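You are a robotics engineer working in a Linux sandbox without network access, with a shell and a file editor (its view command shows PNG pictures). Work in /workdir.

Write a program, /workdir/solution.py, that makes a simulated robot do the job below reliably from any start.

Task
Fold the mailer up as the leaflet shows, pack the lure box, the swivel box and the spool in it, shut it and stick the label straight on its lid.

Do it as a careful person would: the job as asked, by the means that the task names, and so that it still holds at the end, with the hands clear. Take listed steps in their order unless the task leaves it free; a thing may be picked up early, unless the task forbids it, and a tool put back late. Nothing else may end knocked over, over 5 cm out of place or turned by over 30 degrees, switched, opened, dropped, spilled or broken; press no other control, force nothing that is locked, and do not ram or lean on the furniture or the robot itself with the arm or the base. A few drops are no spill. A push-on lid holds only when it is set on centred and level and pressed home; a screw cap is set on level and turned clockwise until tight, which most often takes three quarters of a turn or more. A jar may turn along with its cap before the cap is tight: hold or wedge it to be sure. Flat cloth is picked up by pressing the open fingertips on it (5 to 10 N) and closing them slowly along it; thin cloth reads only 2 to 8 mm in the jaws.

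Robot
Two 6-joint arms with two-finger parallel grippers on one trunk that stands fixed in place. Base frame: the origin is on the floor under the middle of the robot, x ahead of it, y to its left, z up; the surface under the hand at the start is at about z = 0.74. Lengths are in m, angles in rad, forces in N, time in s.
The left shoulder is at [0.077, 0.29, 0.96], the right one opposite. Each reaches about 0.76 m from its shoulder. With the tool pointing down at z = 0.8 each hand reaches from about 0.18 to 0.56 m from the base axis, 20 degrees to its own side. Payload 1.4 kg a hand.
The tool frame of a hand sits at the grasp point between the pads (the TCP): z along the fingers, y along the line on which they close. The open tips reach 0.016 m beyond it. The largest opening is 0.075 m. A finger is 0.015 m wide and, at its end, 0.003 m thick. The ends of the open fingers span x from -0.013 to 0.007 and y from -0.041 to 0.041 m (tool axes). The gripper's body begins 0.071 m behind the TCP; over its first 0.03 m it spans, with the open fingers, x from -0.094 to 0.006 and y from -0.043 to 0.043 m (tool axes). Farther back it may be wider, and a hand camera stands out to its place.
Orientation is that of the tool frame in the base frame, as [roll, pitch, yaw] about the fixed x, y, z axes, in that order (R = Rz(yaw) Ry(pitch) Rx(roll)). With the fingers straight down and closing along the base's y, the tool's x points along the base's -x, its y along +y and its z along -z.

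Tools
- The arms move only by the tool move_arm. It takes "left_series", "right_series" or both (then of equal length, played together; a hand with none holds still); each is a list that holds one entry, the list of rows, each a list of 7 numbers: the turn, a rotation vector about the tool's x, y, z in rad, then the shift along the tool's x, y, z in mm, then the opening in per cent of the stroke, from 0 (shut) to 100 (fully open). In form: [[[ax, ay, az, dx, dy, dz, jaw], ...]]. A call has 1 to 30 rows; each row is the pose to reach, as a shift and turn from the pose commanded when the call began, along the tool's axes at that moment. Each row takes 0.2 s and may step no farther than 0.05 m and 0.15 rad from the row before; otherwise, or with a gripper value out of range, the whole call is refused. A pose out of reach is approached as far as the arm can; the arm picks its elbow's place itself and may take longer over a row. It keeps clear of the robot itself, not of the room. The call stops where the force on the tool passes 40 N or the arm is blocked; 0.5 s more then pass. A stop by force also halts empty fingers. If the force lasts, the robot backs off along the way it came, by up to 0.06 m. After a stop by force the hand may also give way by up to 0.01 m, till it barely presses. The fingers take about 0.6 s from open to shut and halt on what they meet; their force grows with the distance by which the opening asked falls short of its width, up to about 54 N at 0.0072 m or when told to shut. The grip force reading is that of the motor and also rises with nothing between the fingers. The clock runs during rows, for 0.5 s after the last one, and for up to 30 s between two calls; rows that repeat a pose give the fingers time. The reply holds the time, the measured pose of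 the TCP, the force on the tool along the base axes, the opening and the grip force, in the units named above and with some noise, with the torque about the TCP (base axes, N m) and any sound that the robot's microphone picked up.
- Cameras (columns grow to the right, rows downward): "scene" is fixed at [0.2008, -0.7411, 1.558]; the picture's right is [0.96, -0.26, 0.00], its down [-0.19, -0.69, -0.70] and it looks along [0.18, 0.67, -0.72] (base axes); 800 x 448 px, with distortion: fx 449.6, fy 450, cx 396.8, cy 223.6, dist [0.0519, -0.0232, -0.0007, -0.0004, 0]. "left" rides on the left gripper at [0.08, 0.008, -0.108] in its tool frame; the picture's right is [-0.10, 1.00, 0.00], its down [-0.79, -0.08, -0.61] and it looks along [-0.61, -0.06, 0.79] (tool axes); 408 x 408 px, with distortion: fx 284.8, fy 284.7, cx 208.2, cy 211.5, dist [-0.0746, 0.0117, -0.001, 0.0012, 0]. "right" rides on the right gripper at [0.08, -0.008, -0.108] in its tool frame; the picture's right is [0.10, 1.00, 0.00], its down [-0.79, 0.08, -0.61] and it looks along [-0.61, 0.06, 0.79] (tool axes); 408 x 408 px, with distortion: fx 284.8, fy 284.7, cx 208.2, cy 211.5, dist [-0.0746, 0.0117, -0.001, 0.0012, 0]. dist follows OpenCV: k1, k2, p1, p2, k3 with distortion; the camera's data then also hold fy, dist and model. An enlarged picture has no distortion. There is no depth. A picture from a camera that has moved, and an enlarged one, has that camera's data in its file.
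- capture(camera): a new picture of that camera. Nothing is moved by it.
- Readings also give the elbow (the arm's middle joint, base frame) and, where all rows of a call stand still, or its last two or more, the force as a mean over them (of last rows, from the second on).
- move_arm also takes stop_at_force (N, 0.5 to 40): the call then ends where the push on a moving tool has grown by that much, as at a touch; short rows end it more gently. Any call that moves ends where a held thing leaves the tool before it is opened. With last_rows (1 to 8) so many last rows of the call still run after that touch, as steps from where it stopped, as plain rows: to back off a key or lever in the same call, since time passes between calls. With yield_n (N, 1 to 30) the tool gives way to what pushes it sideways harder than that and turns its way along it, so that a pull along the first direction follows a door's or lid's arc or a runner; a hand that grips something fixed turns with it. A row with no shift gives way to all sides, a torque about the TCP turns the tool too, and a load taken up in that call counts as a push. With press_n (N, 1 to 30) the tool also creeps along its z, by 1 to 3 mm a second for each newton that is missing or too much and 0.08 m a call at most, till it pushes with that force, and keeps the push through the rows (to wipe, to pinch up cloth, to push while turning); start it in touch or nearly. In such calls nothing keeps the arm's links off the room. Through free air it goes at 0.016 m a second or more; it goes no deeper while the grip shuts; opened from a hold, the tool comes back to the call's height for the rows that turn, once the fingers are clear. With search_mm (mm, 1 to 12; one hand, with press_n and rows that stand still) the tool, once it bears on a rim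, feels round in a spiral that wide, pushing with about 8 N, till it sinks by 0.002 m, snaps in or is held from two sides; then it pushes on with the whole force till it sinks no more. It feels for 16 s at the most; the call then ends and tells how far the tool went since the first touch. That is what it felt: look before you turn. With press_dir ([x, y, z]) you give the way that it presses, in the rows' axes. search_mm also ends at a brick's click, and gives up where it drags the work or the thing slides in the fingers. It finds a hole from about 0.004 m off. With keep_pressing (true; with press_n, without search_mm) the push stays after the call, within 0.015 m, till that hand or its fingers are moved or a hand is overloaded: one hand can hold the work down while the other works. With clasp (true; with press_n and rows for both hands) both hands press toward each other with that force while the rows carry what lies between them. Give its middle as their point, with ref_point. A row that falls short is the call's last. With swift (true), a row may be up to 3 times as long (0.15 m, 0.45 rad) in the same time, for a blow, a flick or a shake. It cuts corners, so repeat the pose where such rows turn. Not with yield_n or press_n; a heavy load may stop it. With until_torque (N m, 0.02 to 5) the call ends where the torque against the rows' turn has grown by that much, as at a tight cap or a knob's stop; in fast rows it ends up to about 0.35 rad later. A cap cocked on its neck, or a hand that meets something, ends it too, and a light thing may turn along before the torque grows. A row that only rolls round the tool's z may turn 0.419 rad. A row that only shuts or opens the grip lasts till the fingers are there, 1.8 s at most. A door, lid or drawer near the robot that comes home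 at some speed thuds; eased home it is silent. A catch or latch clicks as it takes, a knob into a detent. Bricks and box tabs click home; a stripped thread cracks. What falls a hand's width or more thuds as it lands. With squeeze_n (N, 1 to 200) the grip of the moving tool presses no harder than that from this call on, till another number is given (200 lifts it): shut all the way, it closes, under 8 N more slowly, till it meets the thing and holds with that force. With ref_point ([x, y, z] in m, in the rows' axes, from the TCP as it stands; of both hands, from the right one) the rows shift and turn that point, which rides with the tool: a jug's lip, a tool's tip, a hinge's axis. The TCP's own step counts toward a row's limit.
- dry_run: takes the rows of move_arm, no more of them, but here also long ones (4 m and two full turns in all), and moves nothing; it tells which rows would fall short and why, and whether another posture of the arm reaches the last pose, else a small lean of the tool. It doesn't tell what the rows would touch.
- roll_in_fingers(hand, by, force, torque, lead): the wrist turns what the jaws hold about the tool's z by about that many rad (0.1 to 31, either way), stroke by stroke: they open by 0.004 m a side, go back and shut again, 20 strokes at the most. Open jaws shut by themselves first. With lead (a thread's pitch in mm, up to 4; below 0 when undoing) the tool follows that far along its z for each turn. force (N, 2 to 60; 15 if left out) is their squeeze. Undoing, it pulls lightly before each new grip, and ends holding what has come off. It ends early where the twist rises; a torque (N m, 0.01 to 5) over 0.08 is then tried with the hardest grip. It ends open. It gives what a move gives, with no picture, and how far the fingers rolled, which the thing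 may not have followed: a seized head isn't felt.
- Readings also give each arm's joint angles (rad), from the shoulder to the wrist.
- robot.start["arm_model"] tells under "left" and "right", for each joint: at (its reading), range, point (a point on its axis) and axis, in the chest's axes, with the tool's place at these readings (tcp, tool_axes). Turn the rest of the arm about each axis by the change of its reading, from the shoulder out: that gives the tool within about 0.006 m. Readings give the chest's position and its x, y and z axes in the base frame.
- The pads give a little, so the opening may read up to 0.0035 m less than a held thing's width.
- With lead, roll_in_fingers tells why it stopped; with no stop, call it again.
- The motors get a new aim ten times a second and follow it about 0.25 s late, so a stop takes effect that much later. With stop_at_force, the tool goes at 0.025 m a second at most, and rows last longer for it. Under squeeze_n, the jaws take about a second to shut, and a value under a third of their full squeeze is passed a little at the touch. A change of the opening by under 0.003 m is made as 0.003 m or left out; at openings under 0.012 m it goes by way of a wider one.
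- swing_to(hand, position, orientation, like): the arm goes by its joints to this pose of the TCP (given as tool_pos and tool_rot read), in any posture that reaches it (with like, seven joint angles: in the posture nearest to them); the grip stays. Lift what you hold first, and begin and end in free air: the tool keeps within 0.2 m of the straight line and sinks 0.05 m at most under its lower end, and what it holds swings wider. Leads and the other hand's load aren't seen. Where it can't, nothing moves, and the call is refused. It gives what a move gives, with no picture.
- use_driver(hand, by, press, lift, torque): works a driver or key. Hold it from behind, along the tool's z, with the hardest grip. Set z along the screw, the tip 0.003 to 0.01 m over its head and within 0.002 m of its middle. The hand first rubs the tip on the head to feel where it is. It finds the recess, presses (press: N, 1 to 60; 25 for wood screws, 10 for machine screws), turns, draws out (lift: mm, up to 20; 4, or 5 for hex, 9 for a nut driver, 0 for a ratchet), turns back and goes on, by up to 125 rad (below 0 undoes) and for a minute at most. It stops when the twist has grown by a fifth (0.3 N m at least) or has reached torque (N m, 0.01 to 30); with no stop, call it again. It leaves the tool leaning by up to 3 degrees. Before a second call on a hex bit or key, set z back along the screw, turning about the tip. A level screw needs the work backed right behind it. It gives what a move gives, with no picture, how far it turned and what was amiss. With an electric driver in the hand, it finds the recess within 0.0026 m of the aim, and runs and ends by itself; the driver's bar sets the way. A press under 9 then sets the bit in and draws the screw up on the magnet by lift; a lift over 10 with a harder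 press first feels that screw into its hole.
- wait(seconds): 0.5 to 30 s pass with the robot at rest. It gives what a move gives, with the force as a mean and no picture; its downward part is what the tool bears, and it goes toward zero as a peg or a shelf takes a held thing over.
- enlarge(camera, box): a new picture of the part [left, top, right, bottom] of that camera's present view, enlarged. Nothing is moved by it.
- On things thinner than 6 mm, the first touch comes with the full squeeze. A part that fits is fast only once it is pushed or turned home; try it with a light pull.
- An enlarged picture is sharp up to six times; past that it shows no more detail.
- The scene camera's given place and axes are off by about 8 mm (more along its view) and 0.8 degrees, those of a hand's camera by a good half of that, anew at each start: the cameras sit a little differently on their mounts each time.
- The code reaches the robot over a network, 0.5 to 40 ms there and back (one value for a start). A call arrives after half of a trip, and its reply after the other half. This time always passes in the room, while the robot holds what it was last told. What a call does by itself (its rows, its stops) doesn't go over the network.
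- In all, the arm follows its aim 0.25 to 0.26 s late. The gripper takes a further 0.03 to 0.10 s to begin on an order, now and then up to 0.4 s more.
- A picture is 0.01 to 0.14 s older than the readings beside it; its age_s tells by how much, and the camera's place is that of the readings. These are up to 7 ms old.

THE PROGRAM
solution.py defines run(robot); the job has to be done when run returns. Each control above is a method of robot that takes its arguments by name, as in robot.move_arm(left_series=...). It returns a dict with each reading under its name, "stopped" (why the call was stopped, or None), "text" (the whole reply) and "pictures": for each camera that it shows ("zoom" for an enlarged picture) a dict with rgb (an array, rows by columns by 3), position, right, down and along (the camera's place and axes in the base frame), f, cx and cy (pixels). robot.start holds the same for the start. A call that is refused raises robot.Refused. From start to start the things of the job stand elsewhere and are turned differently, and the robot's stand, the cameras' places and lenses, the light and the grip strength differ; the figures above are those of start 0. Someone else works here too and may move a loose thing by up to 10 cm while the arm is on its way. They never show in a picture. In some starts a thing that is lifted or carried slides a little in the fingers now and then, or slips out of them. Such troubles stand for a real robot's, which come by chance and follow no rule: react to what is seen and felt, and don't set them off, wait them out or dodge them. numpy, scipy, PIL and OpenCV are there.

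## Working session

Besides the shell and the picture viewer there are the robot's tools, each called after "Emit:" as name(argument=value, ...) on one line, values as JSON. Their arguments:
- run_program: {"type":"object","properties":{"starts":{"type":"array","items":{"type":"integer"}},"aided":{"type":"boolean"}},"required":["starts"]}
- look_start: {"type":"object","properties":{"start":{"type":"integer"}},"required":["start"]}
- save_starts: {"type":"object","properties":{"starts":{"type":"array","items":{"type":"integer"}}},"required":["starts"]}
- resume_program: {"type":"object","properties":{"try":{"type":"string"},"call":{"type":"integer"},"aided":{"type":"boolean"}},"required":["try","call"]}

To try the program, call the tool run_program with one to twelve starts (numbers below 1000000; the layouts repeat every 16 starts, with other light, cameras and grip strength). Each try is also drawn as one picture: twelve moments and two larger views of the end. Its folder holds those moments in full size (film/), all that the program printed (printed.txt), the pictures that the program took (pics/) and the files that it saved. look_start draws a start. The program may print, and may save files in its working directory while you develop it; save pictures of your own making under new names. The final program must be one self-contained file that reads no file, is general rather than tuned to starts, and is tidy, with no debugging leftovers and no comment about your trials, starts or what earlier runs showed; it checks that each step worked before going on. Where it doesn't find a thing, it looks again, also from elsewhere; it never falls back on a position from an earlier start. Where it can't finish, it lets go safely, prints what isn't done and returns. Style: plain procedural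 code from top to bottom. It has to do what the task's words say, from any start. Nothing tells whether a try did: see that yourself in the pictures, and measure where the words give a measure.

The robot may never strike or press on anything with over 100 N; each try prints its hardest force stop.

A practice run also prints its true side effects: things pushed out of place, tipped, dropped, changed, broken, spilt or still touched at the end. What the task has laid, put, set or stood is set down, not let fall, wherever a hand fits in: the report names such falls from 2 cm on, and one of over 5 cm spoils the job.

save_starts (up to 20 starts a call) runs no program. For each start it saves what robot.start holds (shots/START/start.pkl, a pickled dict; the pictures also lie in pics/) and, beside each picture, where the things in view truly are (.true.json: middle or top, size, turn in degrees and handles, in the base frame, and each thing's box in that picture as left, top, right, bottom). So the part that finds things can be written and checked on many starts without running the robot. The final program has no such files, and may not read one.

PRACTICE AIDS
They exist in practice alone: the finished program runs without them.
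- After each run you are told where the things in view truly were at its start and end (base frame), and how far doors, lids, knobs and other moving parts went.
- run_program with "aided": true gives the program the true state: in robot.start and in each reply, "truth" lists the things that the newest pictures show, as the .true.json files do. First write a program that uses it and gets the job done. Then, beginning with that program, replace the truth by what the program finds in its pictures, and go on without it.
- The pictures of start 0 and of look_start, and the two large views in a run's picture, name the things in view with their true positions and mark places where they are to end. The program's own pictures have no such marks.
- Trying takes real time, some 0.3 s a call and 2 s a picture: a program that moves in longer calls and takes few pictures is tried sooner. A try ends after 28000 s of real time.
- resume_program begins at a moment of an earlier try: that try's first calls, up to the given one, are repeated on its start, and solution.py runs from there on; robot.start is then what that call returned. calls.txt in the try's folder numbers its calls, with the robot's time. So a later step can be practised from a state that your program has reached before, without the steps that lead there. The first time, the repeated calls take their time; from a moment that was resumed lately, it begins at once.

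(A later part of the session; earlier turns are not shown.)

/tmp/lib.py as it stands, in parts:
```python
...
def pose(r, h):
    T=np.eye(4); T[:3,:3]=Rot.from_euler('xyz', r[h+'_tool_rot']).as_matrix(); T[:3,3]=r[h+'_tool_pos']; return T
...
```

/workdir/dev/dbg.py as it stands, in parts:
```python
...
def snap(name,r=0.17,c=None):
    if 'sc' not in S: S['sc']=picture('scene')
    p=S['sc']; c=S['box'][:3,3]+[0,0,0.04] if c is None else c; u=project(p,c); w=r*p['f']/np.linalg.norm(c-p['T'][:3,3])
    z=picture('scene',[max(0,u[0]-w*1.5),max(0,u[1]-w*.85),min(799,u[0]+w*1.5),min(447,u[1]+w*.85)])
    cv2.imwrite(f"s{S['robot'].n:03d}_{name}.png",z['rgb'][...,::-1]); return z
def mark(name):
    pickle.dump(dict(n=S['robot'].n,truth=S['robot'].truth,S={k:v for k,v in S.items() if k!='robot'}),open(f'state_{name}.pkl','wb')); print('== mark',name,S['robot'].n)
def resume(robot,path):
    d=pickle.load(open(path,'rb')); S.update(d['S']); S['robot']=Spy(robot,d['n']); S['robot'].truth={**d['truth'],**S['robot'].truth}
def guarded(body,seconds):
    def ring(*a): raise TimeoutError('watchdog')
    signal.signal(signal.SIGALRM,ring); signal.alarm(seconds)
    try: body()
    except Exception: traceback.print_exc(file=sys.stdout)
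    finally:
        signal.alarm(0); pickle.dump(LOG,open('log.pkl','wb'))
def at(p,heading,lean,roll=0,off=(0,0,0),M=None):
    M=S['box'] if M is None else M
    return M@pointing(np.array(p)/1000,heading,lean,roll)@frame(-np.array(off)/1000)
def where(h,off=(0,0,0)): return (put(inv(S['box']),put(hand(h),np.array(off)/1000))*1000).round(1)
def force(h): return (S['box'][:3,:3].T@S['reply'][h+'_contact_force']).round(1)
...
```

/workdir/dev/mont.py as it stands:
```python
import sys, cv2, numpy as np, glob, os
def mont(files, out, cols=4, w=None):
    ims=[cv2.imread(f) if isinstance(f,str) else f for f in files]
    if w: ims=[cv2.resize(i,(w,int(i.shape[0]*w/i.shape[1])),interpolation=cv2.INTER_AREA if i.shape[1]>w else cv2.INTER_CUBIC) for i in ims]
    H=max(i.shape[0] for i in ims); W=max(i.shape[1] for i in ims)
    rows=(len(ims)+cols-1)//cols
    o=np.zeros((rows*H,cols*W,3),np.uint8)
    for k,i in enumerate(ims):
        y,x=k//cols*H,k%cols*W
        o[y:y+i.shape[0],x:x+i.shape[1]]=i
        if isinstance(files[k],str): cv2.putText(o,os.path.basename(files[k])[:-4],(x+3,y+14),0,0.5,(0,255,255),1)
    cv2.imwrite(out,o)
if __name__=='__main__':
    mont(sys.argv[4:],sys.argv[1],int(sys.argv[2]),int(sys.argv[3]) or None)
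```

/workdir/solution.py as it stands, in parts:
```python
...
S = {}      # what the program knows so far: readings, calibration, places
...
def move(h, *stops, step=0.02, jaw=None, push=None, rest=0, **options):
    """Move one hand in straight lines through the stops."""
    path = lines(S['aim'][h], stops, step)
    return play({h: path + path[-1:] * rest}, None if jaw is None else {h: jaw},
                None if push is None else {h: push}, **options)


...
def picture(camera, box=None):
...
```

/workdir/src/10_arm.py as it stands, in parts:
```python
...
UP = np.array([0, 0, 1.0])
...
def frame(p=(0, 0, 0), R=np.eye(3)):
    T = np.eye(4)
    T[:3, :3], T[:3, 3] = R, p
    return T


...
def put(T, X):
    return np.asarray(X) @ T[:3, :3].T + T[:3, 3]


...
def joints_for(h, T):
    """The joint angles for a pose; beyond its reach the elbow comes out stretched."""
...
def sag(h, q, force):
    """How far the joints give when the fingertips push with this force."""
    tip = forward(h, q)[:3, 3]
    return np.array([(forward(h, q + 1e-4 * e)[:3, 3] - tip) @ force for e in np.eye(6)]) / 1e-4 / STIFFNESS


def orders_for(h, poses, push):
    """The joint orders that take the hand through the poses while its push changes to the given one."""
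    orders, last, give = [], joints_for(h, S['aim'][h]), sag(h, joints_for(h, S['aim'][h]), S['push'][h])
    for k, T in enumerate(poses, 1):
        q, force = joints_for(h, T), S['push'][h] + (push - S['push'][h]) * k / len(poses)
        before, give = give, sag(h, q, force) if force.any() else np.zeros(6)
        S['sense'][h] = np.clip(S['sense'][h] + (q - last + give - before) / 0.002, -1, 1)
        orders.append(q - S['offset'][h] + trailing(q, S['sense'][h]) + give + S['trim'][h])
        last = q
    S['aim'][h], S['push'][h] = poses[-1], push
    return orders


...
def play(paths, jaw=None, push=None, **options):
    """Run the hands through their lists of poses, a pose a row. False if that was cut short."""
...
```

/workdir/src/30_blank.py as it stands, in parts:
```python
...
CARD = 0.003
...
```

Emit:
run_program(starts=[0], aided=true)

```text
start 0: the program ran to its end; ended at 95 s after 59 calls; force stops 0; side effects: tackle mailer is still touched; picture: runs/010_start0/film.png
truly, at the start (base frame, m): mailer middle [0.403, -0.021, 0.741], turned -100.0 degrees; lure box middle [0.64, 0.154, 0.748], turned 14.0 degrees; mailer inside top [0.407, -0.022, 0.743], turned -100.0 degrees; swivel box middle [0.357, 0.381, 0.748], turned -87.0 degrees; spool middle [0.608, 0.283, 0.748], turned -90.0 degrees; label middle [0.443, -0.424, 0.815], turned -69.0 degrees; mailer left front ear middle [0.34, 0.102, 0.741], turned to -0.0 degrees (shut 90.0, open 0.0); mailer right front ear middle [0.303, -0.116, 0.741], turned to -0.0 degrees (shut 90.0, open 0.0); mailer front wall middle [0.32, -0.007, 0.741], turned to -0.0 degrees (shut 90.0, open 0.0); mailer left outer wall middle [0.425, 0.107, 0.741], turned to -0.0 degrees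 (shut 90.0, open 0.0); mailer left wall top middle [0.432, 0.147, 0.741], turned to 0.0 degrees (shut 90.0, open 0.0); mailer left inner wall middle [0.438, 0.185, 0.741], turned to 0.0 degrees (shut 90.0, open 0.0); mailer right outer wall middle [0.381, -0.149, 0.741], turned to -0.0 degrees (shut 90.0, open 0.0); mailer right wall top middle [0.374, -0.188, 0.741], turned to 0.0 degrees (shut 90.0, open 0.0); mailer right inner wall middle [0.368, -0.227, 0.741], turned to 0.0 degrees (shut 90.0, open 0.0); mailer left back ear middle [0.503, 0.074, 0.741], turned to 0.0 degrees (shut 90.0, open 0.0)
truly, at the end (base frame, m): mailer middle [0.403, -0.021, 0.741], turned -100.0 degrees; lure box middle [0.64, 0.154, 0.748], turned 14.0 degrees; mailer inside top [0.407, -0.022, 0.743], turned -100.0 degrees; spool middle [0.608, 0.283, 0.748], turned -90.0 degrees; label middle [0.443, -0.424, 0.815], turned -69.0 degrees; mailer left inner wall middle [0.438, 0.185, 0.742], turned to 0.0 degrees (shut 90.0, open 0.0); mailer front wall middle [0.32, -0.007, 0.741], turned to 0.0 degrees (shut 90.0, open 0.0); mailer left wall top middle [0.432, 0.147, 0.742], turned to -0.0 degrees (shut 90.0, open 0.0); mailer back wall middle [0.486, -0.035, 0.741], turned to 0.0 degrees (shut 90.0, open 0.0); mailer left outer wall middle [0.425, 0.107, 0.741], turned to 0.0 degrees (shut 90.0, open 0.0); mailer right outer wall middle [0.381, -0.149, 0.741], turned to 0.0 degrees (shut 90.0, open 0.0); mailer right front ear middle [0.303, -0.116, 0.742], turned to 0.0 degrees (shut 90.0, open 0.0); mailer right back ear middle [0.465, -0.144, 0.741], turned to 0.0 degrees (shut 90.0, open 0.0); mailer left front ear middle [0.34, 0.102, 0.742], turned to 0.0 degrees (shut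 90.0, open 0.0); mailer right wall top middle [0.374, -0.188, 0.742], turned to -0.0 degrees (shut 90.0, open 0.0); mailer left back ear middle [0.503, 0.074, 0.742], turned to 0.0 degrees (shut 90.0, open 0.0)
truly, parts that move: mailer left front ear turns from 90 (shut) to 0 (open) degrees: -0 at the start, -0 to -0 on the way, 0 at the end; mailer right front ear turns from 90 (shut) to 0 (open) degrees: -0 at the start, -0 to -0 on the way, 0 at the end; mailer front wall turns from 90 (shut) to 0 (open) degrees: -0 at the start, -0 to -0 on the way, 0 at the end; mailer left outer wall turns from 90 (shut) to 0 (open) degrees: -0 at the start, -0 to -0 on the way, 0 at the end; mailer left wall top turns from 90 (shut) to 0 (open) degrees: 0 at the start, 0 to 0 on the way, -0 at the end; mailer left inner wall turns from 90 (shut) to 0 (open) degrees: 0 at the start, 0 to 0 on the way, 0 at the end; mailer right outer wall turns from 90 (shut) to 0 (open) degrees: -0 at the start, -0 to -0 on the way, 0 at the end; mailer right wall top turns from 90 (shut) to 0 (open) degrees: 0 at the start, 0 to 0 on the way, -0 at the end
res 0.5800417748634307 17 [[0.399740708169825, -0.024791803986909097, -1.7511925860408266]]
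== mark cal 36
[38] flat: M(403,-21,741,y-100,t0) 
above [-0.3 -1.4 -1.6] [ 1.5 -3.6 -0.5]
R [18.4 -2.1 14.8] [-1.6 -2.1 -0.2] [-0.3  0.9  2.3]
R [19.4 -2.9  5.8] [-0.6 -2.9  1.8] [-0.8 -0.   3.1]
R [19.6 -4.3  4.1] [-0.4 -4.3  0.1] [-0.2  1.  10.3]
L [-254, -25, 12] [-253.9  -26.    12.3] [-0.1 -0.   1.6] [43] : M(403,-21,741,y-100,t0) 
L [-254, -25, 0] [-253.3  -26.8    0.4] [-0.3 -0.4  3.1] [44] : M(403,-21,741,y-100,t0) 
L [-254, -25, 0] [-253.8  -26.9    0.1] [ 0.4 -2.3  5.1] [45] : M(403,-21,741,y-100,t0) 
L [-248, -25, 0] [-250.7  -25.4    0.1] [-4.2  5.3 -0.7] [48] : M(403,-21,741,y-100,t0) 
L [-243, -25, 0] [-246.9  -24.5   -0. ] [-4.3  3.9 -1.7] [49] : M(403,-21,741,y-100,t0) 
L [-238, -25, 0] [-243.7  -23.7    0.1] [-4.2  4.2 -1. ] [50] : M(403,-21,741,y-100,t0) 
L [-232, -25, 0] [-243.2  -20.3    0.3] [-5.7  4.1  0.1] [51] : M(403,-21,741,y-100,t0) 
L [-232, -25, 0] [-243.   -20.5    0.6] [-5.4  3.2 -0.7] [53] : M(403,-21,741,y-100,t0) 
L [-232, -25, 4] [-232.6  -20.9    5.5] [-2.1  3.5 -2.5] [54] : M(403,-21,741,y-100,t0) 
L [-232, -25, 8] [-231.2  -26.     7.8] [-1.2  1.4 -2.3] [55] : M(403,-21,741,y-100,t0) 
L [-232, -25, 14] [-230.8  -27.2   13.9] [ 0.2  0.4 -2.8] [56] : M(403,-21,741,y-100,t0) 
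L [-232, -25, 20] [-231.3  -23.1   21.6] [-0.3 -1.4 -1.2] [57] : M(403,-21,741,y-100,t0) 
[59] lift: M(403,-21,741,y-100,t0) 
== mark lift 59
```

```bash
cd /workdir; ls runs/010_start0 runs/010_start0/pics | tail -22; python3 dev/mont.py v/m.png 2 800 runs/010_start0/s0*down.png $(ls runs/010_start0/pics/*left.png | tail -3 | head -2)
```

```text
039_right.json
039_right.png
041_right.json
041_right.png
044_right.json
044_right.png
047_scene.json
047_scene.png
048_scene.json
048_scene.png
049_zoom.json
049_zoom.png
059_zoom.json
059_zoom.png
060_left.json
060_left.png
066_left.json
066_left.png
073_zoom.json
073_zoom.png
074_left.json
074_left.png
```

View /workdir/v/m.png

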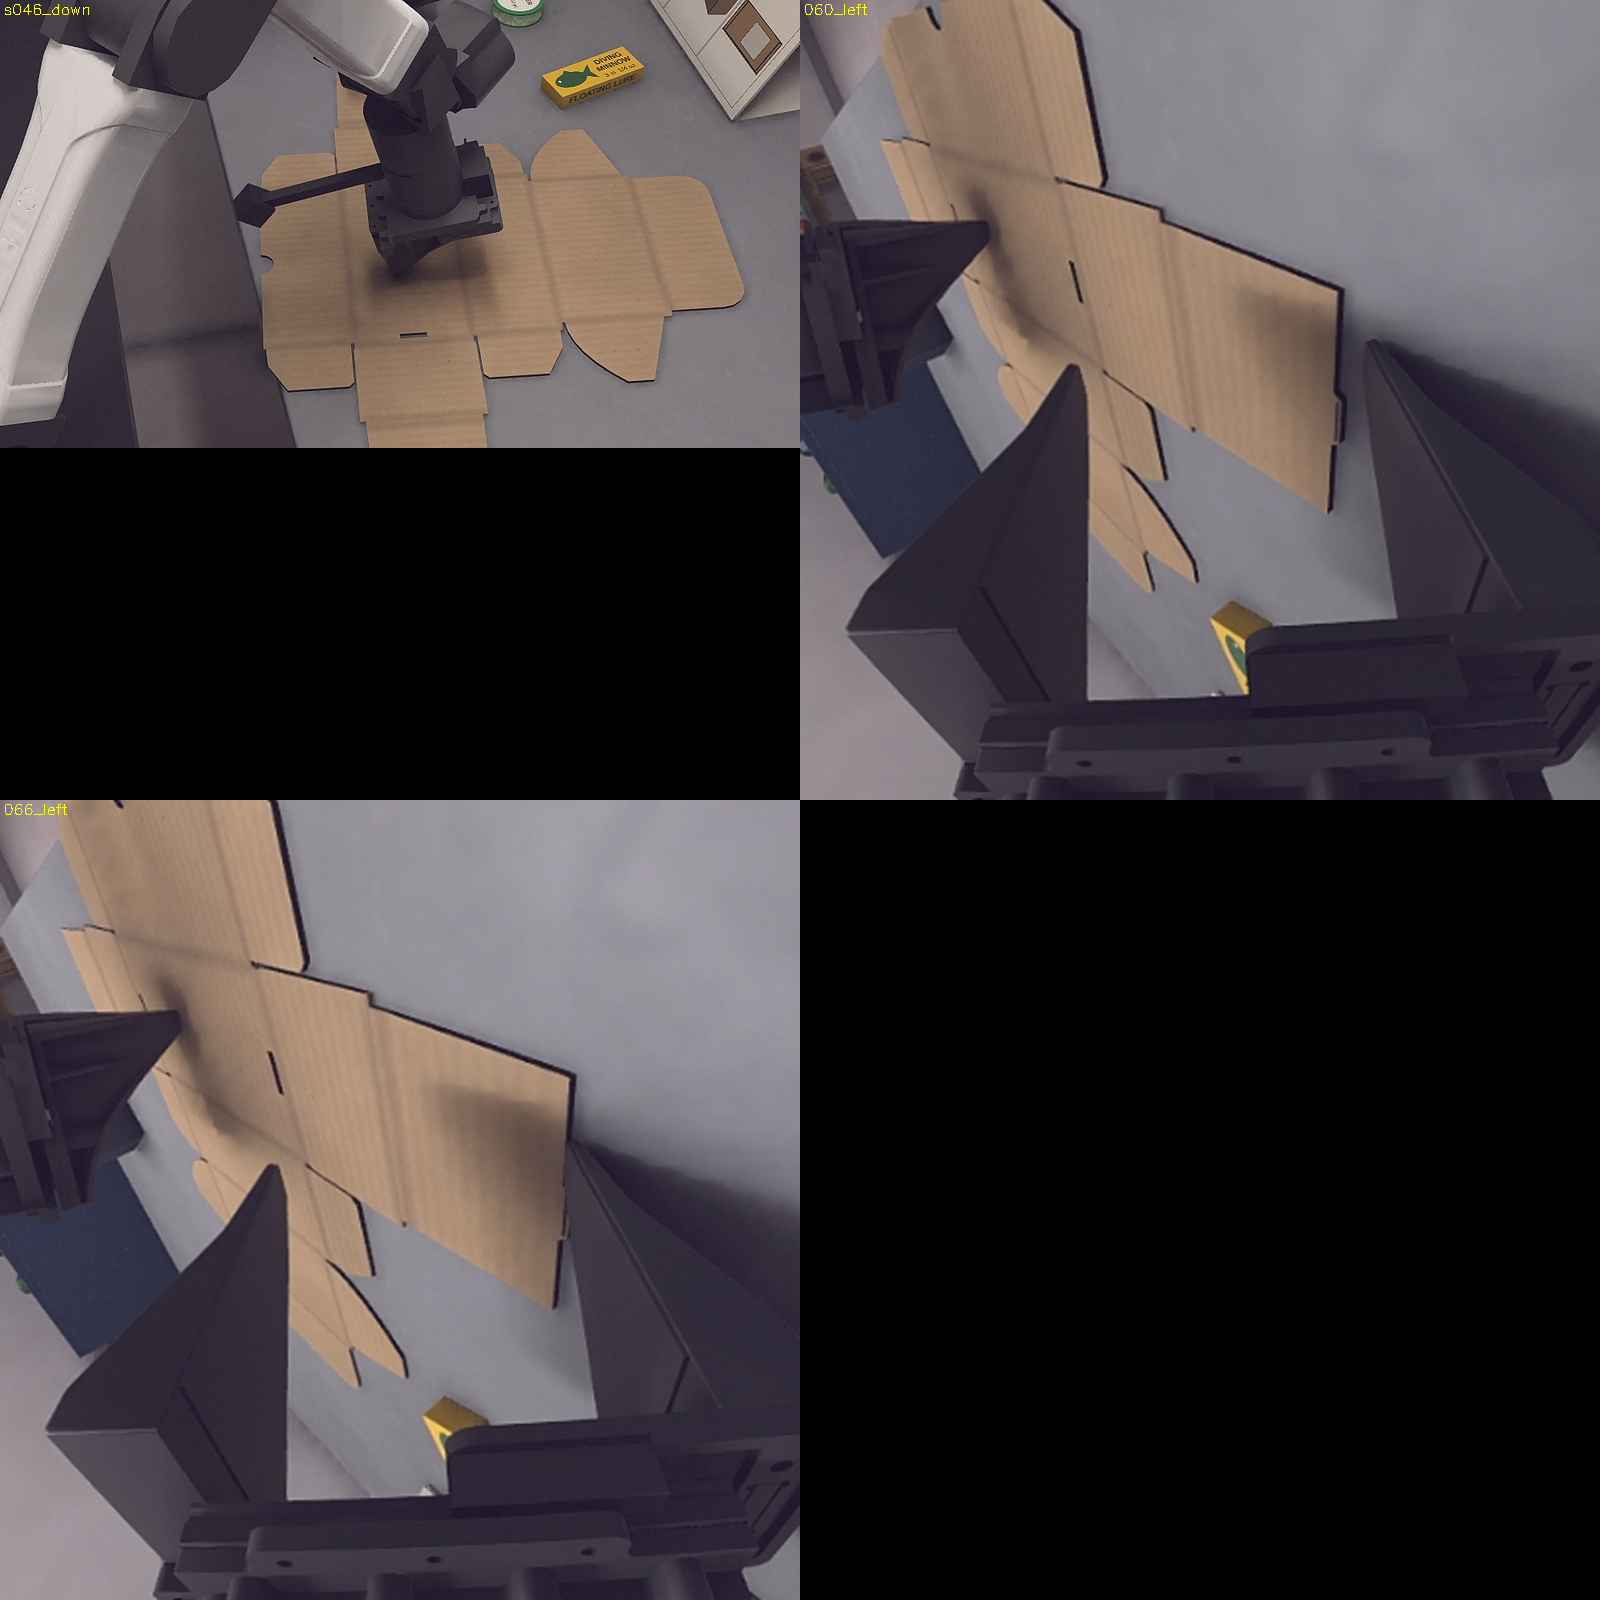

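```bash
cd /workdir; cat > dev/mk.sh <<'E'
#!/bin/bash
cd /workdir; cat src/[1-8]*.py dev/dbg.py "$@" > solution.py; python3 -m pyflakes solution.py 2>/dev/null | grep -v "imported but\|redefinition" ; python3 -c "import ast;ast.parse(open('solution.py').read())"; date
E
chmod +x dev/mk.sh
cat > dev/e8.py <<'E'
def run(robot):
    def body():
        resume(robot,'/workdir/runs/010_start0/state_lift.pkl')
        o=(0,39,0)
        def ang(): 
            t=S['robot'].truth; return [round(t['mailer left '+k]['now'],1) for k in ('outer wall','wall top','inner wall')]
        for lean,F in ((12,2),(12,4),(28,3),(68,3)):
            def go(p,push=None,v=True):
                move('left',at(p,0,lean,90,o),step=0.004 if v else 0.015,rest=1,push=push)
                if v: print('  L',p,where('left',o),force('left'),ang())
            print('lean',lean,'F',F)
            go([-256,-25,20],v=False); go([-256,-25,0],v=False); go([-244,-25,-1]); 
            f=S['box'][:3,:3]@[F,0,0]
            go([-244,-25,-1],push=f)
            for z in (2,5,10,18): go([-244+z*0.1,-25,z])
            picture('left')
            go([-256,-25,18],push=[0,0,0])
    guarded(body,500)
E
dev/mk.sh dev/e8.py
```

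```text
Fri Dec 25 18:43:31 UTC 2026
```

Emit:
resume_program(try="010_start0", call=59, aided=true)

```text
start 0: the program ran to its end; ended at 140 s after 40 calls; force stops 0; side effects: tackle mailer is still touched; picture: runs/011_start0/film.png
truly, at the start (base frame, m): mailer middle [0.403, -0.021, 0.741], turned -100.0 degrees; lure box middle [0.64, 0.154, 0.748], turned 14.0 degrees; mailer inside top [0.407, -0.022, 0.743], turned -100.0 degrees; swivel box middle [0.357, 0.381, 0.748], turned -87.0 degrees; spool middle [0.608, 0.283, 0.748], turned -90.0 degrees; label middle [0.443, -0.424, 0.815], turned -69.0 degrees; mailer left front ear middle [0.34, 0.102, 0.741], turned to -0.0 degrees (shut 90.0, open 0.0); mailer right front ear middle [0.303, -0.116, 0.741], turned to -0.0 degrees (shut 90.0, open 0.0); mailer front wall middle [0.32, -0.007, 0.741], turned to -0.0 degrees (shut 90.0, open 0.0); mailer left outer wall middle [0.425, 0.107, 0.741], turned to -0.0 degrees (shut 90.0, open 0.0); mailer left wall top middle [0.432, 0.147, 0.741], turned to 0.0 degrees (shut 90.0, open 0.0); mailer left inner wall middle [0.438, 0.185, 0.741], turned to 0.0 degrees (shut 90.0, open 0.0); mailer right outer wall middle [0.381, -0.149, 0.741], turned to -0.0 degrees (shut 90.0, open 0.0); mailer right wall top middle [0.374, -0.188, 0.741], turned to 0.0 degrees (shut 90.0, open 0.0); mailer right inner wall middle [0.368, -0.227, 0.741], turned to 0.0 degrees (shut 90.0, open 0.0); mailer left back ear middle [0.503, 0.074, 0.741], turned to 0.0 degrees (shut 90.0, open 0.0)
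truly, at the end (base frame, m): mailer middle [0.403, -0.021, 0.741], turned -100.0 degrees; lure box middle [0.64, 0.154, 0.748], turned 14.0 degrees; mailer inside top [0.407, -0.022, 0.743], turned -100.0 degrees; spool middle [0.608, 0.283, 0.748], turned -90.0 degrees; label middle [0.443, -0.424, 0.815], turned -69.0 degrees; mailer left inner wall middle [0.438, 0.184, 0.743], turned to 0.6 degrees (shut 90.0, open 0.0); mailer front wall middle [0.32, -0.007, 0.742], turned to 0.1 degrees (shut 90.0, open 0.0); mailer back wall middle [0.486, -0.035, 0.741], turned to -0.0 degrees (shut 90.0, open 0.0); mailer left wall top middle [0.432, 0.146, 0.742], turned to 0.7 degrees (shut 90.0, open 0.0); mailer right outer wall middle [0.381, -0.149, 0.742], turned to 0.0 degrees (shut 90.0, open 0.0); mailer right front ear middle [0.303, -0.117, 0.742], turned to 0.0 degrees (shut 90.0, open 0.0); mailer right back ear middle [0.465, -0.144, 0.741], turned to 0.0 degrees (shut 90.0, open 0.0); mailer left outer wall middle [0.425, 0.107, 0.742], turned to 0.4 degrees (shut 90.0, open 0.0); mailer right wall top middle [0.374, -0.189, 0.742], turned to -0.0 degrees (shut 90.0, open 0.0); mailer left front ear middle [0.34, 0.102, 0.742], turned to 0.0 degrees (shut 90.0, open 0.0); mailer left back ear middle [0.503, 0.074, 0.741], turned to 0.0 degrees (shut 90.0, open 0.0)
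truly, parts that move: mailer left front ear turns from 90 (shut) to 0 (open) degrees: -0 at the start, -0 to -0 on the way, 0 at the end; mailer right front ear turns from 90 (shut) to 0 (open) degrees: -0 at the start, -0 to -0 on the way, 0 at the end; mailer front wall turns from 90 (shut) to 0 (open) degrees: -0 at the start, -0 to 0.1 on the way, 0.1 at the end; mailer left outer wall turns from 90 (shut) to 0 (open) degrees: -0 at the start, -0 to 4.3 on the way, 0.4 at the end; mailer left wall top turns from 90 (shut) to 0 (open) degrees: 0 at the start, 0 to 4.1 on the way, 0.7 at the end; mailer left inner wall turns from 90 (shut) to 0 (open) degrees: 0 at the start, 0 to 3.8 on the way, 0.6 at the end; mailer right outer wall turns from 90 (shut) to 0 (open) degrees: -0 at the start, -0 to -0 on the way, 0 at the end; mailer right wall top turns from 90 (shut) to 0 (open) degrees: 0 at the start, 0 to 0 on the way, -0 at the end
lean 12 F 2
  L [-244, -25, -1] [-255.4  -28.3   -0.6] [-2.4  0.8  3.7] [0.0, -0.0, 0.0]
  L [-244, -25, -1] [-254.8  -28.1   -0.5] [-4.9  1.3  4.8] [0.0, -0.0, 0.0]
  L [-243.8, -25, 2] [-244.   -28.9    0.9] [-3.1  0.5 -2.3] [0.5, -0.0, 0.0]
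  L [-243.5, -25, 5] [-244.   -28.4    4.3] [-2.2 -0.5 -2. ] [1.5, 0.5, 0.3]
  L [-243.0, -25, 10] [-243.9  -28.6    9.9] [-2.9 -0.4 -2.6] [2.7, 1.6, 1.4]
  L [-242.2, -25, 18] [-242.8  -29.4   17.7] [-2.7 -1.1 -2.5] [4.3, 3.0, 2.7]
  L [-256, -25, 18] [-257.   -25.    19.1] [ 0.  -0.7 -1.3] [0.0, 0.7, 0.8]
lean 12 F 4
  L [-244, -25, -1] [-254.2  -28.7   -0.8] [-2.8  0.9  3.4] [0.0, 0.7, 0.8]
  L [-244, -25, -1] [-253.4  -28.9   -0.4] [-6.3  0.1  5.1] [0.0, 0.7, 0.8]
  L [-243.8, -25, 2] [-243.   -29.3    0.7] [-2.4  0.5 -2.3] [0.5, 0.6, 0.7]
  L [-243.5, -25, 5] [-243.   -29.1    4. ] [-4.5 -0.5 -2.1] [1.9, 0.7, 0.7]
  L [-243.0, -25, 10] [-242.5  -29.8    8.7] [-4.3 -1.6 -2.8] [2.5, 2.2, 1.9]
  L [-242.2, -25, 18] [-241.7  -29.7   17.2] [-3.3 -0.6 -2.5] [4.0, 4.1, 3.8]
  L [-256, -25, 18] [-256.6  -27.2   17.6] [ 0.9 -1.6 -0.8] [0.0, 0.6, 0.7]
lean 28 F 3
  L [-244, -25, -1] [-244.2  -26.5   -0.5] [-1.5  4.1 -1.4] [0.0, 0.6, 0.7]
  L [-244, -25, -1] [-243.   -27.4   -0.2] [-4.3  4.3 -1.4] [0.0, 0.6, 0.7]
  L [-243.8, -25, 2] [-242.9  -27.5   -0.1] [-3.9  1.4 -2.7] [0.0, 0.6, 0.7]
  L [-243.5, -25, 5] [-242.9  -27.7    3.7] [-4.5 -0.  -2.8] [1.6, 0.6, 0.7]
  L [-243.0, -25, 10] [-242.5  -27.1    9.9] [-4.1 -0.  -2. ] [3.0, 1.9, 1.7]
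  L [-242.2, -25, 18] [-241.6  -27.1   17.6] [-3.9 -1.4 -2.8] [4.1, 3.8, 3.5]
  L [-256, -25, 18] [-255.7  -23.9   17.1] [ 1.5 -4.4  0.6] [0.0, 0.5, 0.6]
lean 68 F 3
  L [-244, -25, -1] [-247.   -24.4    2. ] [-3.6  4.8 -2.3] [0.0, 0.5, 0.6]
  L [-244, -25, -1] [-242.3  -24.1    2.5] [-2.1 -1.2  2. ] [0.0, 0.5, 0.6]
  L [-243.8, -25, 2] [-242.4  -24.4    2.8] [-4.6  3.3 -2.8] [0.0, 0.5, 0.6]
  L [-243.5, -25, 5] [-241.6  -24.4    5.1] [-6.5  4.3 -2.7] [0.2, 0.3, 0.4]
  L [-243.0, -25, 10] [-235.6  -25.9   11.3] [-2.8  4.6 -3. ] [0.4, 0.7, 0.6]
  L [-242.2, -25, 18] [-234.7  -26.3   20.2] [-2.8  4.3 -2.7] [0.4, 0.7, 0.6]
  L [-256, -25, 18] [-256.7  -23.2   16.4] [ 3.4 -4.6  1.9] [0.4, 0.7, 0.6]
```

```bash
cd /workdir; cat > src/40_model.py <<'E'


# ---------------------------------------------------------------- the mailer as hinged panels
# Sides are -1 (the mailer's left) and 1. A crease is (parent panel, distance from the origin, outward direction).

CREASES = {'front': ('floor', 0.0475, (0, -1, 0)), 'back': ('floor', 0.0475, (0, 1, 0)),
           'lid': ('back', 0.1205, (0, 1, 0)), 'tuck': ('lid', 0.2124, (0, 1, 0))}
for s in (-1, 1):
    CREASES.update({('front ear', s): ('front', 0.0898, (s, 0, 0)), ('back ear', s): ('back', 0.0898, (s, 0, 0)),
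                    ('outer', s): ('floor', 0.0932, (s, 0, 0)), ('top', s): (('outer', s), 0.1664, (s, 0, 0)),
                    ('inner', s): (('top', s), 0.1731, (s, 0, 0)), ('wing', s): ('lid', 0.082, (s, 0, 0))})


def panel(name, angles):
    """The move that takes a panel from the flat blank to its place at these crease angles (degrees)."""
    if name == 'floor':
        return np.eye(4)
    parent, distance, outward = CREASES[name]
    pivot = distance * np.array(outward) + [0, 0, CARD / 2]
    R = cv2.Rodrigues(np.cross(outward, UP) * np.radians(angles.get(name, 0)))[0]
    return panel(parent, angles) @ frame(pivot - R @ pivot, R)
E
cat >> dev/dbg.py <<'E'
KEYS={'front':'front wall','back':'back wall','lid':'lid','tuck':'tuck flap'}
for s_,n_ in ((-1,'left'),(1,'right')):
    KEYS.update({('front ear',s_):n_+' front ear',('back ear',s_):n_+' back ear',('outer',s_):n_+' outer wall',('top',s_):n_+' wall top',('inner',s_):n_+' inner wall',('wing',s_):n_+' lid wing'})
def true_angles():
    t=S['robot'].truth; return {k:t['mailer '+v]['now'] for k,v in KEYS.items() if 'mailer '+v in t}
def pt(name,p,a): return put(panel(name,a),np.array(p)/1000)*1000
E
cat > dev/e9.py <<'E'
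def run(robot):
    def body():
        resume(robot,'/workdir/runs/010_start0/state_lift.pkl')
        o=(0,38,-1)
        O,T,I=('outer',-1),('top',-1),('inner',-1)
        def ang(): 
            picture('left'); a=true_angles(); return [a[k] for k in (O,T,I)]
        def go(*p,push=None,step=0.015,lean=25): move('left',*[at(q,0,lean,90,o) for q in p],step=step,rest=1,push=push)
        end=lambda a,d=0:pt(I,[-244.2+d,-25,0],dict(zip((O,T,I),a)))
        go([-256,-25,20],[-256,-25,1]); go([-244,-25,0],push=S['box'][:3,:3]@[2.5,0,0],step=0.004)
        go(*[end([t]*3) for t in (1,2,3,4,6,8,10)],step=0.006); print('held',ang(),where('left',o))
        p=end([10]*3); go(p-[25,0,0],push=[0,0,0]); a=ang(); print('free',a)
        for add in (8,10,10):
            p=end(a,10); go(p-[30,0,5],p-[6,0,3]); 
            go(*[end(np.array(a)+t,10) for t in np.linspace(0,add,5)],step=0.008); print('held',ang(),where('left',o),force('left'))
            p=end(np.array(a)+add,10); go(p-[40,0,10]); a=ang(); print('free',a)
        snap('curl',0.2,put(S['box'],[-0.12,0,0.04])); S['robot'].wait(seconds=20); print('later',ang())
        mark('curl')
    guarded(body,500)
E
dev/mk.sh dev/e9.py
```

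```text
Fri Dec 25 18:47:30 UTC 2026
```

Emit:
resume_program(try="010_start0", call=59, aided=true)

```text
start 0: the program ran to its end; ended at 140 s after 24 calls; force stops 0; side effects: tackle mailer is still touched; picture: runs/012_start0/film.png
truly, at the start (base frame, m): mailer middle [0.403, -0.021, 0.741], turned -100.0 degrees; lure box middle [0.64, 0.154, 0.748], turned 14.0 degrees; mailer inside top [0.407, -0.022, 0.743], turned -100.0 degrees; swivel box middle [0.357, 0.381, 0.748], turned -87.0 degrees; spool middle [0.608, 0.283, 0.748], turned -90.0 degrees; label middle [0.443, -0.424, 0.815], turned -69.0 degrees; mailer left front ear middle [0.34, 0.102, 0.741], turned to -0.0 degrees (shut 90.0, open 0.0); mailer right front ear middle [0.303, -0.116, 0.741], turned to -0.0 degrees (shut 90.0, open 0.0); mailer front wall middle [0.32, -0.007, 0.741], turned to -0.0 degrees (shut 90.0, open 0.0); mailer left outer wall middle [0.425, 0.107, 0.741], turned to -0.0 degrees (shut 90.0, open 0.0); mailer left wall top middle [0.432, 0.147, 0.741], turned to 0.0 degrees (shut 90.0, open 0.0); mailer left inner wall middle [0.438, 0.185, 0.741], turned to 0.0 degrees (shut 90.0, open 0.0); mailer right outer wall middle [0.381, -0.149, 0.741], turned to -0.0 degrees (shut 90.0, open 0.0); mailer right wall top middle [0.374, -0.188, 0.741], turned to 0.0 degrees (shut 90.0, open 0.0); mailer right inner wall middle [0.368, -0.227, 0.741], turned to 0.0 degrees (shut 90.0, open 0.0); mailer left back ear middle [0.503, 0.074, 0.741], turned to 0.0 degrees (shut 90.0, open 0.0)
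truly, at the end (base frame, m): mailer middle [0.403, -0.021, 0.741], turned -100.0 degrees; lure box middle [0.64, 0.154, 0.748], turned 14.0 degrees; mailer inside top [0.407, -0.022, 0.743], turned -100.0 degrees; spool middle [0.608, 0.283, 0.748], turned -90.0 degrees; label middle [0.443, -0.424, 0.815], turned -69.0 degrees; mailer left inner wall middle [0.438, 0.185, 0.742], turned to 0.2 degrees (shut 90.0, open 0.0); mailer front wall middle [0.32, -0.007, 0.741], turned to 0.0 degrees (shut 90.0, open 0.0); mailer back wall middle [0.486, -0.035, 0.741], turned to 0.0 degrees (shut 90.0, open 0.0); mailer left wall top middle [0.432, 0.147, 0.742], turned to 0.1 degrees (shut 90.0, open 0.0); mailer right outer wall middle [0.381, -0.149, 0.742], turned to 0.0 degrees (shut 90.0, open 0.0); mailer right front ear middle [0.303, -0.116, 0.742], turned to 0.0 degrees (shut 90.0, open 0.0); mailer right back ear middle [0.465, -0.144, 0.741], turned to 0.0 degrees (shut 90.0, open 0.0); mailer left outer wall middle [0.425, 0.107, 0.742], turned to 0.0 degrees (shut 90.0, open 0.0); mailer right wall top middle [0.374, -0.188, 0.742], turned to -0.0 degrees (shut 90.0, open 0.0); mailer left front ear middle [0.34, 0.102, 0.742], turned to 0.0 degrees (shut 90.0, open 0.0); mailer left back ear middle [0.503, 0.074, 0.742], turned to 0.0 degrees (shut 90.0, open 0.0)
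truly, parts that move: mailer left front ear turns from 90 (shut) to 0 (open) degrees: -0 at the start, -0 to -0 on the way, 0 at the end; mailer right front ear turns from 90 (shut) to 0 (open) degrees: -0 at the start, -0 to -0 on the way, 0 at the end; mailer front wall turns from 90 (shut) to 0 (open) degrees: -0 at the start, -0 to -0 on the way, 0 at the end; mailer left outer wall turns from 90 (shut) to 0 (open) degrees: -0 at the start, -0 to 8.7 on the way, 0 at the end; mailer left wall top turns from 90 (shut) to 0 (open) degrees: 0 at the start, -0.5 to 9.7 on the way, 0.1 at the end; mailer left inner wall turns from 90 (shut) to 0 (open) degrees: 0 at the start, -0.5 to 9.2 on the way, 0.2 at the end; mailer right outer wall turns from 90 (shut) to 0 (open) degrees: -0 at the start, -0 to -0 on the way, 0 at the end; mailer right wall top turns from 90 (shut) to 0 (open) degrees: 0 at the start, 0 to 0 on the way, -0 at the end
held [0.0, 0.9, 1.0] [-222.5  -26.1   51.9]
free [0.0, 0.9, 1.0]
held [8.7, 7.2, 6.7] [-236.2  -25.1   37.9] [-2.5 -0.4 -1.4]
free [0.2, -0.1, -0.1]
held [8.5, 9.7, 9.2] [-234.1  -25.    45.6] [-2.5 -0.4 -1.7]
free [0.5, -0.5, -0.5]
held [0.1, 0.1, 0.2] [-226.7  -24.5   46.2] [-0.6 -0.4 -2. ]
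free [0.1, 0.1, 0.2]
later [0.0, 0.1, 0.2]
== mark curl 83
```

```bash
cd /workdir; python3 - <<'E'
s=open('src/10_arm.py').read()
s=s.replace('''    """The joint orders that take the hand through the poses while its push changes to the given one."""
    orders, last, give = [], joints_for(h, S['aim'][h]), sag(h, joints_for(h, S['aim'][h]), S['push'][h])
    for k, T in enumerate(poses, 1):
        q, force = joints_for(h, T), S['push'][h] + (push - S['push'][h]) * k / len(poses)
''','''    """The joint orders that take the hand through the poses. The push is one to end with, or one for each pose."""
    if push.ndim == 1:
        push = np.linspace(S['push'][h], push, len(poses) + 1)[1:]
    orders, last, give = [], joints_for(h, S['aim'][h]), sag(h, joints_for(h, S['aim'][h]), S['push'][h])
    for k, T in enumerate(poses):
        q, force = joints_for(h, T), push[min(k, len(push) - 1)]
''').replace("S['aim'][h], S['push'][h] = poses[-1], push","S['aim'][h], S['push'][h] = poses[-1], push[-1]")
open('src/10_arm.py','w').write(s)
E
cat > dev/e10.py <<'E'
def run(robot):
    def body():
        resume(robot,'/workdir/runs/010_start0/state_lift.pkl')
        o=(0,38,-1); R=S['box'][:3,:3]
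        O,T,I,E=('outer',-1),('top',-1),('inner',-1),('front ear',-1)
        def ang(): 
            picture('left'); a=true_angles(); return [a.get(k) for k in (O,T,I,E,'front')]
        def go(*p,push=None,step=0.015,lean=20): move('left',*[at(q,0,lean,90,o) for q in p],step=step,rest=1,push=push)
        def swing(x,r,y,a0,a1,F):
            th=np.radians(np.arange(a0,a1+0.1,5))
            play({'left':[at([x-r*np.cos(t),y,1+r*np.sin(t)],0,20,90,o) for t in th]},push={'left':[R@[F*np.cos(t),0,-F*np.sin(t)] for t in th]})
            print('  held',a1,ang(),where('left',o),force('left'))
        go([-256,-25,20],[-256,-25,1]); go([-244,-25,-0.5],push=R@[3,0,0],step=0.004)
        for a in range(0,90,30): swing(-170,74,-25,a,a+30,3)
        go([-200,-25,95],push=[0,0,0]); print('free',ang())
        go([-200,-25,130],[-145,-85,130],[-145,-85,20],[-145,-85,1]); go([-133,-85,-0.5],push=R@[3,0,0],step=0.004)
        for a in range(0,90,30): swing(-90,43,-85,a,a+30,3)
        go([-115,-85,60],push=[0,0,0]); print('free',ang())
        snap('curl',0.2,put(S['box'],[-0.12,0,0.04])); S['robot'].wait(seconds=20); print('later',ang())
        mark('curl')
    guarded(body,500)
E
dev/mk.sh dev/e10.py
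```

```text
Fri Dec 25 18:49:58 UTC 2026
```

Emit:
resume_program(try="010_start0", call=59, aided=true)

```text
start 0: the program ran to its end; ended at 140 s after 24 calls; force stops 0; side effects: tackle mailer is still touched; picture: runs/013_start0/film.png
truly, at the start (base frame, m): mailer middle [0.403, -0.021, 0.741], turned -100.0 degrees; lure box middle [0.64, 0.154, 0.748], turned 14.0 degrees; mailer inside top [0.407, -0.022, 0.743], turned -100.0 degrees; swivel box middle [0.357, 0.381, 0.748], turned -87.0 degrees; spool middle [0.608, 0.283, 0.748], turned -90.0 degrees; label middle [0.443, -0.424, 0.815], turned -69.0 degrees; mailer left front ear middle [0.34, 0.102, 0.741], turned to -0.0 degrees (shut 90.0, open 0.0); mailer right front ear middle [0.303, -0.116, 0.741], turned to -0.0 degrees (shut 90.0, open 0.0); mailer front wall middle [0.32, -0.007, 0.741], turned to -0.0 degrees (shut 90.0, open 0.0); mailer left outer wall middle [0.425, 0.107, 0.741], turned to -0.0 degrees (shut 90.0, open 0.0); mailer left wall top middle [0.432, 0.147, 0.741], turned to 0.0 degrees (shut 90.0, open 0.0); mailer left inner wall middle [0.438, 0.185, 0.741], turned to 0.0 degrees (shut 90.0, open 0.0); mailer right outer wall middle [0.381, -0.149, 0.741], turned to -0.0 degrees (shut 90.0, open 0.0); mailer right wall top middle [0.374, -0.188, 0.741], turned to 0.0 degrees (shut 90.0, open 0.0); mailer right inner wall middle [0.368, -0.227, 0.741], turned to 0.0 degrees (shut 90.0, open 0.0); mailer left back ear middle [0.503, 0.074, 0.741], turned to 0.0 degrees (shut 90.0, open 0.0)
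truly, at the end (base frame, m): mailer middle [0.403, -0.021, 0.741], turned -100.0 degrees; lure box middle [0.64, 0.154, 0.748], turned 14.0 degrees; mailer inside top [0.407, -0.022, 0.743], turned -100.0 degrees; spool middle [0.608, 0.283, 0.748], turned -90.0 degrees; label middle [0.443, -0.424, 0.815], turned -69.0 degrees; mailer front wall middle [0.32, -0.007, 0.741], turned to 0.0 degrees (shut 90.0, open 0.0); mailer left front ear middle [0.34, 0.102, 0.742], turned to 0.1 degrees (shut 90.0, open 0.0); mailer back wall middle [0.486, -0.035, 0.741], turned to 0.0 degrees (shut 90.0, open 0.0); mailer right outer wall middle [0.381, -0.149, 0.742], turned to 0.0 degrees (shut 90.0, open 0.0); mailer right front ear middle [0.303, -0.116, 0.742], turned to 0.0 degrees (shut 90.0, open 0.0); mailer right back ear middle [0.465, -0.144, 0.742], turned to 0.0 degrees (shut 90.0, open 0.0); mailer left outer wall middle [0.425, 0.107, 0.741], turned to 0.0 degrees (shut 90.0, open 0.0); mailer right wall top middle [0.374, -0.188, 0.742], turned to -0.0 degrees (shut 90.0, open 0.0); mailer left wall top middle [0.432, 0.146, 0.742], turned to 0.4 degrees (shut 90.0, open 0.0); mailer left back ear middle [0.503, 0.074, 0.742], turned to 0.0 degrees (shut 90.0, open 0.0); mailer left inner wall middle [0.438, 0.185, 0.742], turned to 0.5 degrees (shut 90.0, open 0.0)
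truly, parts that move: mailer left front ear turns from 90 (shut) to 0 (open) degrees: -0 at the start, -0 to 0.1 on the way, 0.1 at the end; mailer right front ear turns from 90 (shut) to 0 (open) degrees: -0 at the start, -0 to -0 on the way, 0 at the end; mailer front wall turns from 90 (shut) to 0 (open) degrees: -0 at the start, -0 to 0.1 on the way, 0 at the end; mailer left outer wall turns from 90 (shut) to 0 (open) degrees: -0 at the start, -0 to -0 on the way, 0 at the end; mailer left wall top turns from 90 (shut) to 0 (open) degrees: 0 at the start, 0 to 0.4 on the way, 0.4 at the end; mailer left inner wall turns from 90 (shut) to 0 (open) degrees: 0 at the start, 0 to 0.5 on the way, 0.5 at the end; mailer right outer wall turns from 90 (shut) to 0 (open) degrees: -0 at the start, -0 to -0 on the way, 0 at the end; mailer right wall top turns from 90 (shut) to 0 (open) degrees: 0 at the start, 0 to 0 on the way, -0 at the end
  held 30 [0.0, 0.4, 0.5, 0.0, 0.1] [-228.4  -25.6   34.7] [-0.6 -0.  -2. ]
  held 60 [0.0, 0.4, 0.5, 0.0, 0.1] [-205.1  -26.1   58.6] [-0.7 -0.4 -1.7]
  held 90 [0.0, 0.4, 0.5, 0.0, 0.1] [-174.5  -26.8   69. ] [-1.6 -2.9 -1. ]
free [0.0, 0.4, 0.5, 0.0, 0.1]
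  held 30 [0.0, 0.4, 0.5, 0.1, 0.0] [-121.8  -81.5   21.1] [-0.1  0.3 -2.2]
  held 60 [0.0, 0.4, 0.5, 0.1, 0.0] [-109.3  -85.    34.5] [ 0.3  0.1 -2.3]
  ! 76 None ['left hand out of reach, approached as far as the arm can: row 4 (row 4: the arm would meet the other arm; short by 0.006 m and 0.017 rad)']
  held 90 [0.0, 0.4, 0.5, 0.1, 0.0] [-108.   -85.9   35.5] [-0.1 -0.1  0. ]
free [0.0, 0.4, 0.5, 0.1, 0.0]
later [0.0, 0.4, 0.5, 0.1, 0.0]
== mark curl 83
```

```bash
cd /workdir; cat > dev/e10.py <<'E'
def run(robot):
    def body():
        resume(robot,'/workdir/runs/010_start0/state_lift.pkl')
        o=(0,38,-1); R=S['box'][:3,:3]
        O,T,I,E=('outer',-1),('top',-1),('inner',-1),('front ear',-1)
        def ang(): 
            picture('left'); a=true_angles(); return [a.get(k) for k in (O,T,I,E,'front')]
        def go(*p,push=None,step=0.015,lean=20): move('left',*[at(q,0,lean,90,o) for q in p],step=step,rest=1,push=push)
        def swing(x,r,y,a0,a1,F,d=5):
            th=np.radians(np.arange(a0,a1+0.1,d))
            play({'left':[at([x-r*np.cos(t),y,0.5+r*np.sin(t)],0,20,90,o) for t in th]},push={'left':[R@[F*np.cos(t),0,-F*np.sin(t)] for t in th]})
            print('  held',a1,ang(),where('left',o),force('left'))
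        move('right',at([20,0,20],120,15,-30),at([75,0,20],150,20,-60),at([75,0,4],150,20,-60),push=[0,0,0]); move('right',S['aim']['right'],push=[0,0,-8],rest=2)
        go([-256,-25,20],[-256,-25,1]); go([-244,-25,0],step=0.004); go([-244,-25,0],push=R@[3,0,0]); print(where('left',o))
        swing(-170,74,-25,0,6,3,1); swing(-170,74,-25,6,30,3,3)
        for a in range(30,90,30): swing(-170,74,-25,a,a+30,3)
        go([-200,-25,95],push=[0,0,0]); print('free',ang())
        go([-200,-25,130],[-145,-85,130],[-145,-85,20],[-145,-85,1]); go([-133,-85,0],step=0.004); go([-133,-85,0],push=R@[3,0,0]); print(where('left',o))
        swing(-90,43,-85,0,9,3,1.5); swing(-90,43,-85,9,30,3,3)
        for a in range(30,90,30): swing(-90,43,-85,a,a+30,3)
        go([-115,-85,60],push=[0,0,0]); print('free',ang())
        snap('curl',0.2,put(S['box'],[-0.12,0,0.04])); S['robot'].wait(seconds=20); print('later',ang())
        mark('curl')
    guarded(body,500)
E
dev/mk.sh dev/e10.py
```

```text
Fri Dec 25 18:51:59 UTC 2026
```

Emit:
resume_program(try="010_start0", call=59, aided=true)

```text
start 0: the program ran to its end; ended at 149 s after 31 calls; force stops 0; side effects: tackle mailer is still touched; picture: runs/014_start0/film.png
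truly, at the start (base frame, m): mailer middle [0.403, -0.021, 0.741], turned -100.0 degrees; lure box middle [0.64, 0.154, 0.748], turned 14.0 degrees; mailer inside top [0.407, -0.022, 0.743], turned -100.0 degrees; swivel box middle [0.357, 0.381, 0.748], turned -87.0 degrees; spool middle [0.608, 0.283, 0.748], turned -90.0 degrees; label middle [0.443, -0.424, 0.815], turned -69.0 degrees; mailer left front ear middle [0.34, 0.102, 0.741], turned to -0.0 degrees (shut 90.0, open 0.0); mailer right front ear middle [0.303, -0.116, 0.741], turned to -0.0 degrees (shut 90.0, open 0.0); mailer front wall middle [0.32, -0.007, 0.741], turned to -0.0 degrees (shut 90.0, open 0.0); mailer left outer wall middle [0.425, 0.107, 0.741], turned to -0.0 degrees (shut 90.0, open 0.0); mailer left wall top middle [0.432, 0.147, 0.741], turned to 0.0 degrees (shut 90.0, open 0.0); mailer left inner wall middle [0.438, 0.185, 0.741], turned to 0.0 degrees (shut 90.0, open 0.0); mailer right outer wall middle [0.381, -0.149, 0.741], turned to -0.0 degrees (shut 90.0, open 0.0); mailer right wall top middle [0.374, -0.188, 0.741], turned to 0.0 degrees (shut 90.0, open 0.0); mailer right inner wall middle [0.368, -0.227, 0.741], turned to 0.0 degrees (shut 90.0, open 0.0); mailer left back ear middle [0.503, 0.074, 0.741], turned to 0.0 degrees (shut 90.0, open 0.0)
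truly, at the end (base frame, m): mailer middle [0.402, -0.021, 0.741], turned -100.0 degrees; lure box middle [0.64, 0.154, 0.748], turned 14.0 degrees; mailer inside top [0.406, -0.022, 0.743], turned -100.0 degrees; spool middle [0.608, 0.283, 0.748], turned -90.0 degrees; label middle [0.443, -0.424, 0.815], turned -69.0 degrees; mailer right outer wall middle [0.381, -0.15, 0.741], turned to 0.0 degrees (shut 90.0, open 0.0); mailer right front ear middle [0.303, -0.117, 0.742], turned to 0.0 degrees (shut 90.0, open 0.0); mailer right wall top middle [0.374, -0.189, 0.742], turned to -0.0 degrees (shut 90.0, open 0.0); mailer right back ear middle [0.465, -0.144, 0.741], turned to 0.0 degrees (shut 90.0, open 0.0); mailer left front ear middle [0.339, 0.102, 0.742], turned to -0.0 degrees (shut 90.0, open 0.0); mailer front wall middle [0.32, -0.008, 0.741], turned to 0.0 degrees (shut 90.0, open 0.0); mailer back wall middle [0.485, -0.035, 0.742], turned to 0.0 degrees (shut 90.0, open 0.0); mailer right inner wall middle [0.368, -0.227, 0.742], turned to -0.0 degrees (shut 90.0, open 0.0); mailer left outer wall middle [0.424, 0.107, 0.742], turned to 0.1 degrees (shut 90.0, open 0.0); mailer left wall top middle [0.43, 0.146, 0.742], turned to 0.7 degrees (shut 90.0, open 0.0); mailer right lid wing middle [0.547, -0.156, 0.741], turned to 0.0 degrees (shut 90.0, open 0.0)
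truly, parts that move: mailer left front ear turns from 90 (shut) to 0 (open) degrees: -0 at the start, -0 to 0.3 on the way, -0 at the end; mailer right front ear turns from 90 (shut) to 0 (open) degrees: -0 at the start, -0 to -0 on the way, 0 at the end; mailer front wall turns from 90 (shut) to 0 (open) degrees: -0 at the start, -0 to -0 on the way, 0 at the end; mailer left outer wall turns from 90 (shut) to 0 (open) degrees: -0 at the start, -0 to 0.3 on the way, 0.1 at the end; mailer left wall top turns from 90 (shut) to 0 (open) degrees: 0 at the start, 0 to 0.8 on the way, 0.7 at the end; mailer left inner wall turns from 90 (shut) to 0 (open) degrees: 0 at the start, 0 to 0.6 on the way, 0.6 at the end; mailer right outer wall turns from 90 (shut) to 0 (open) degrees: -0 at the start, -0 to -0 on the way, 0 at the end; mailer right wall top turns from 90 (shut) to 0 (open) degrees: 0 at the start, 0 to 0 on the way, -0 at the end
[-253.5  -28.8    0.3]
  held 6 [0.3, 0.8, 0.6, 0.0, 0.0] [-241.6  -27.1    7.8] [-0.8 -0.5 -1.8]
  held 30 [0.3, 0.8, 0.6, 0.0, 0.0] [-225.7  -25.    34.9] [-0.3 -0.9 -3.7]
  held 60 [0.3, 0.8, 0.6, 0.0, 0.0] [-205.1  -25.8   58.5] [-0.6 -0.5 -2.8]
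  held 90 [0.3, 0.8, 0.6, 0.0, 0.0] [-174.8  -26.3   67.9] [-0.8 -2.3 -0.6]
free [0.3, 0.8, 0.6, 0.0, 0.0]
[-131.8  -83.6    3. ]
  held 9 [0.1, 0.8, 0.6, -0.0, 0.0] [-123.2  -80.8    8.8] [-0.5  0.  -2.3]
  held 30 [0.1, 0.8, 0.6, -0.0, 0.0] [-119.5  -83.2   21.1] [-0.9 -0.3 -2.1]
  held 60 [0.1, 0.8, 0.6, -0.0, 0.0] [-108.8  -83.1   34.4] [-0.8 -1.  -2.3]
  held 90 [0.1, 0.8, 0.6, -0.0, 0.0] [-96.8 -86.7  36.5] [-1.8 -4.2  1.4]
free [0.1, 0.8, 0.6, -0.0, 0.0]
later [0.1, 0.7, 0.6, -0.0, 0.0]
== mark curl 90
```

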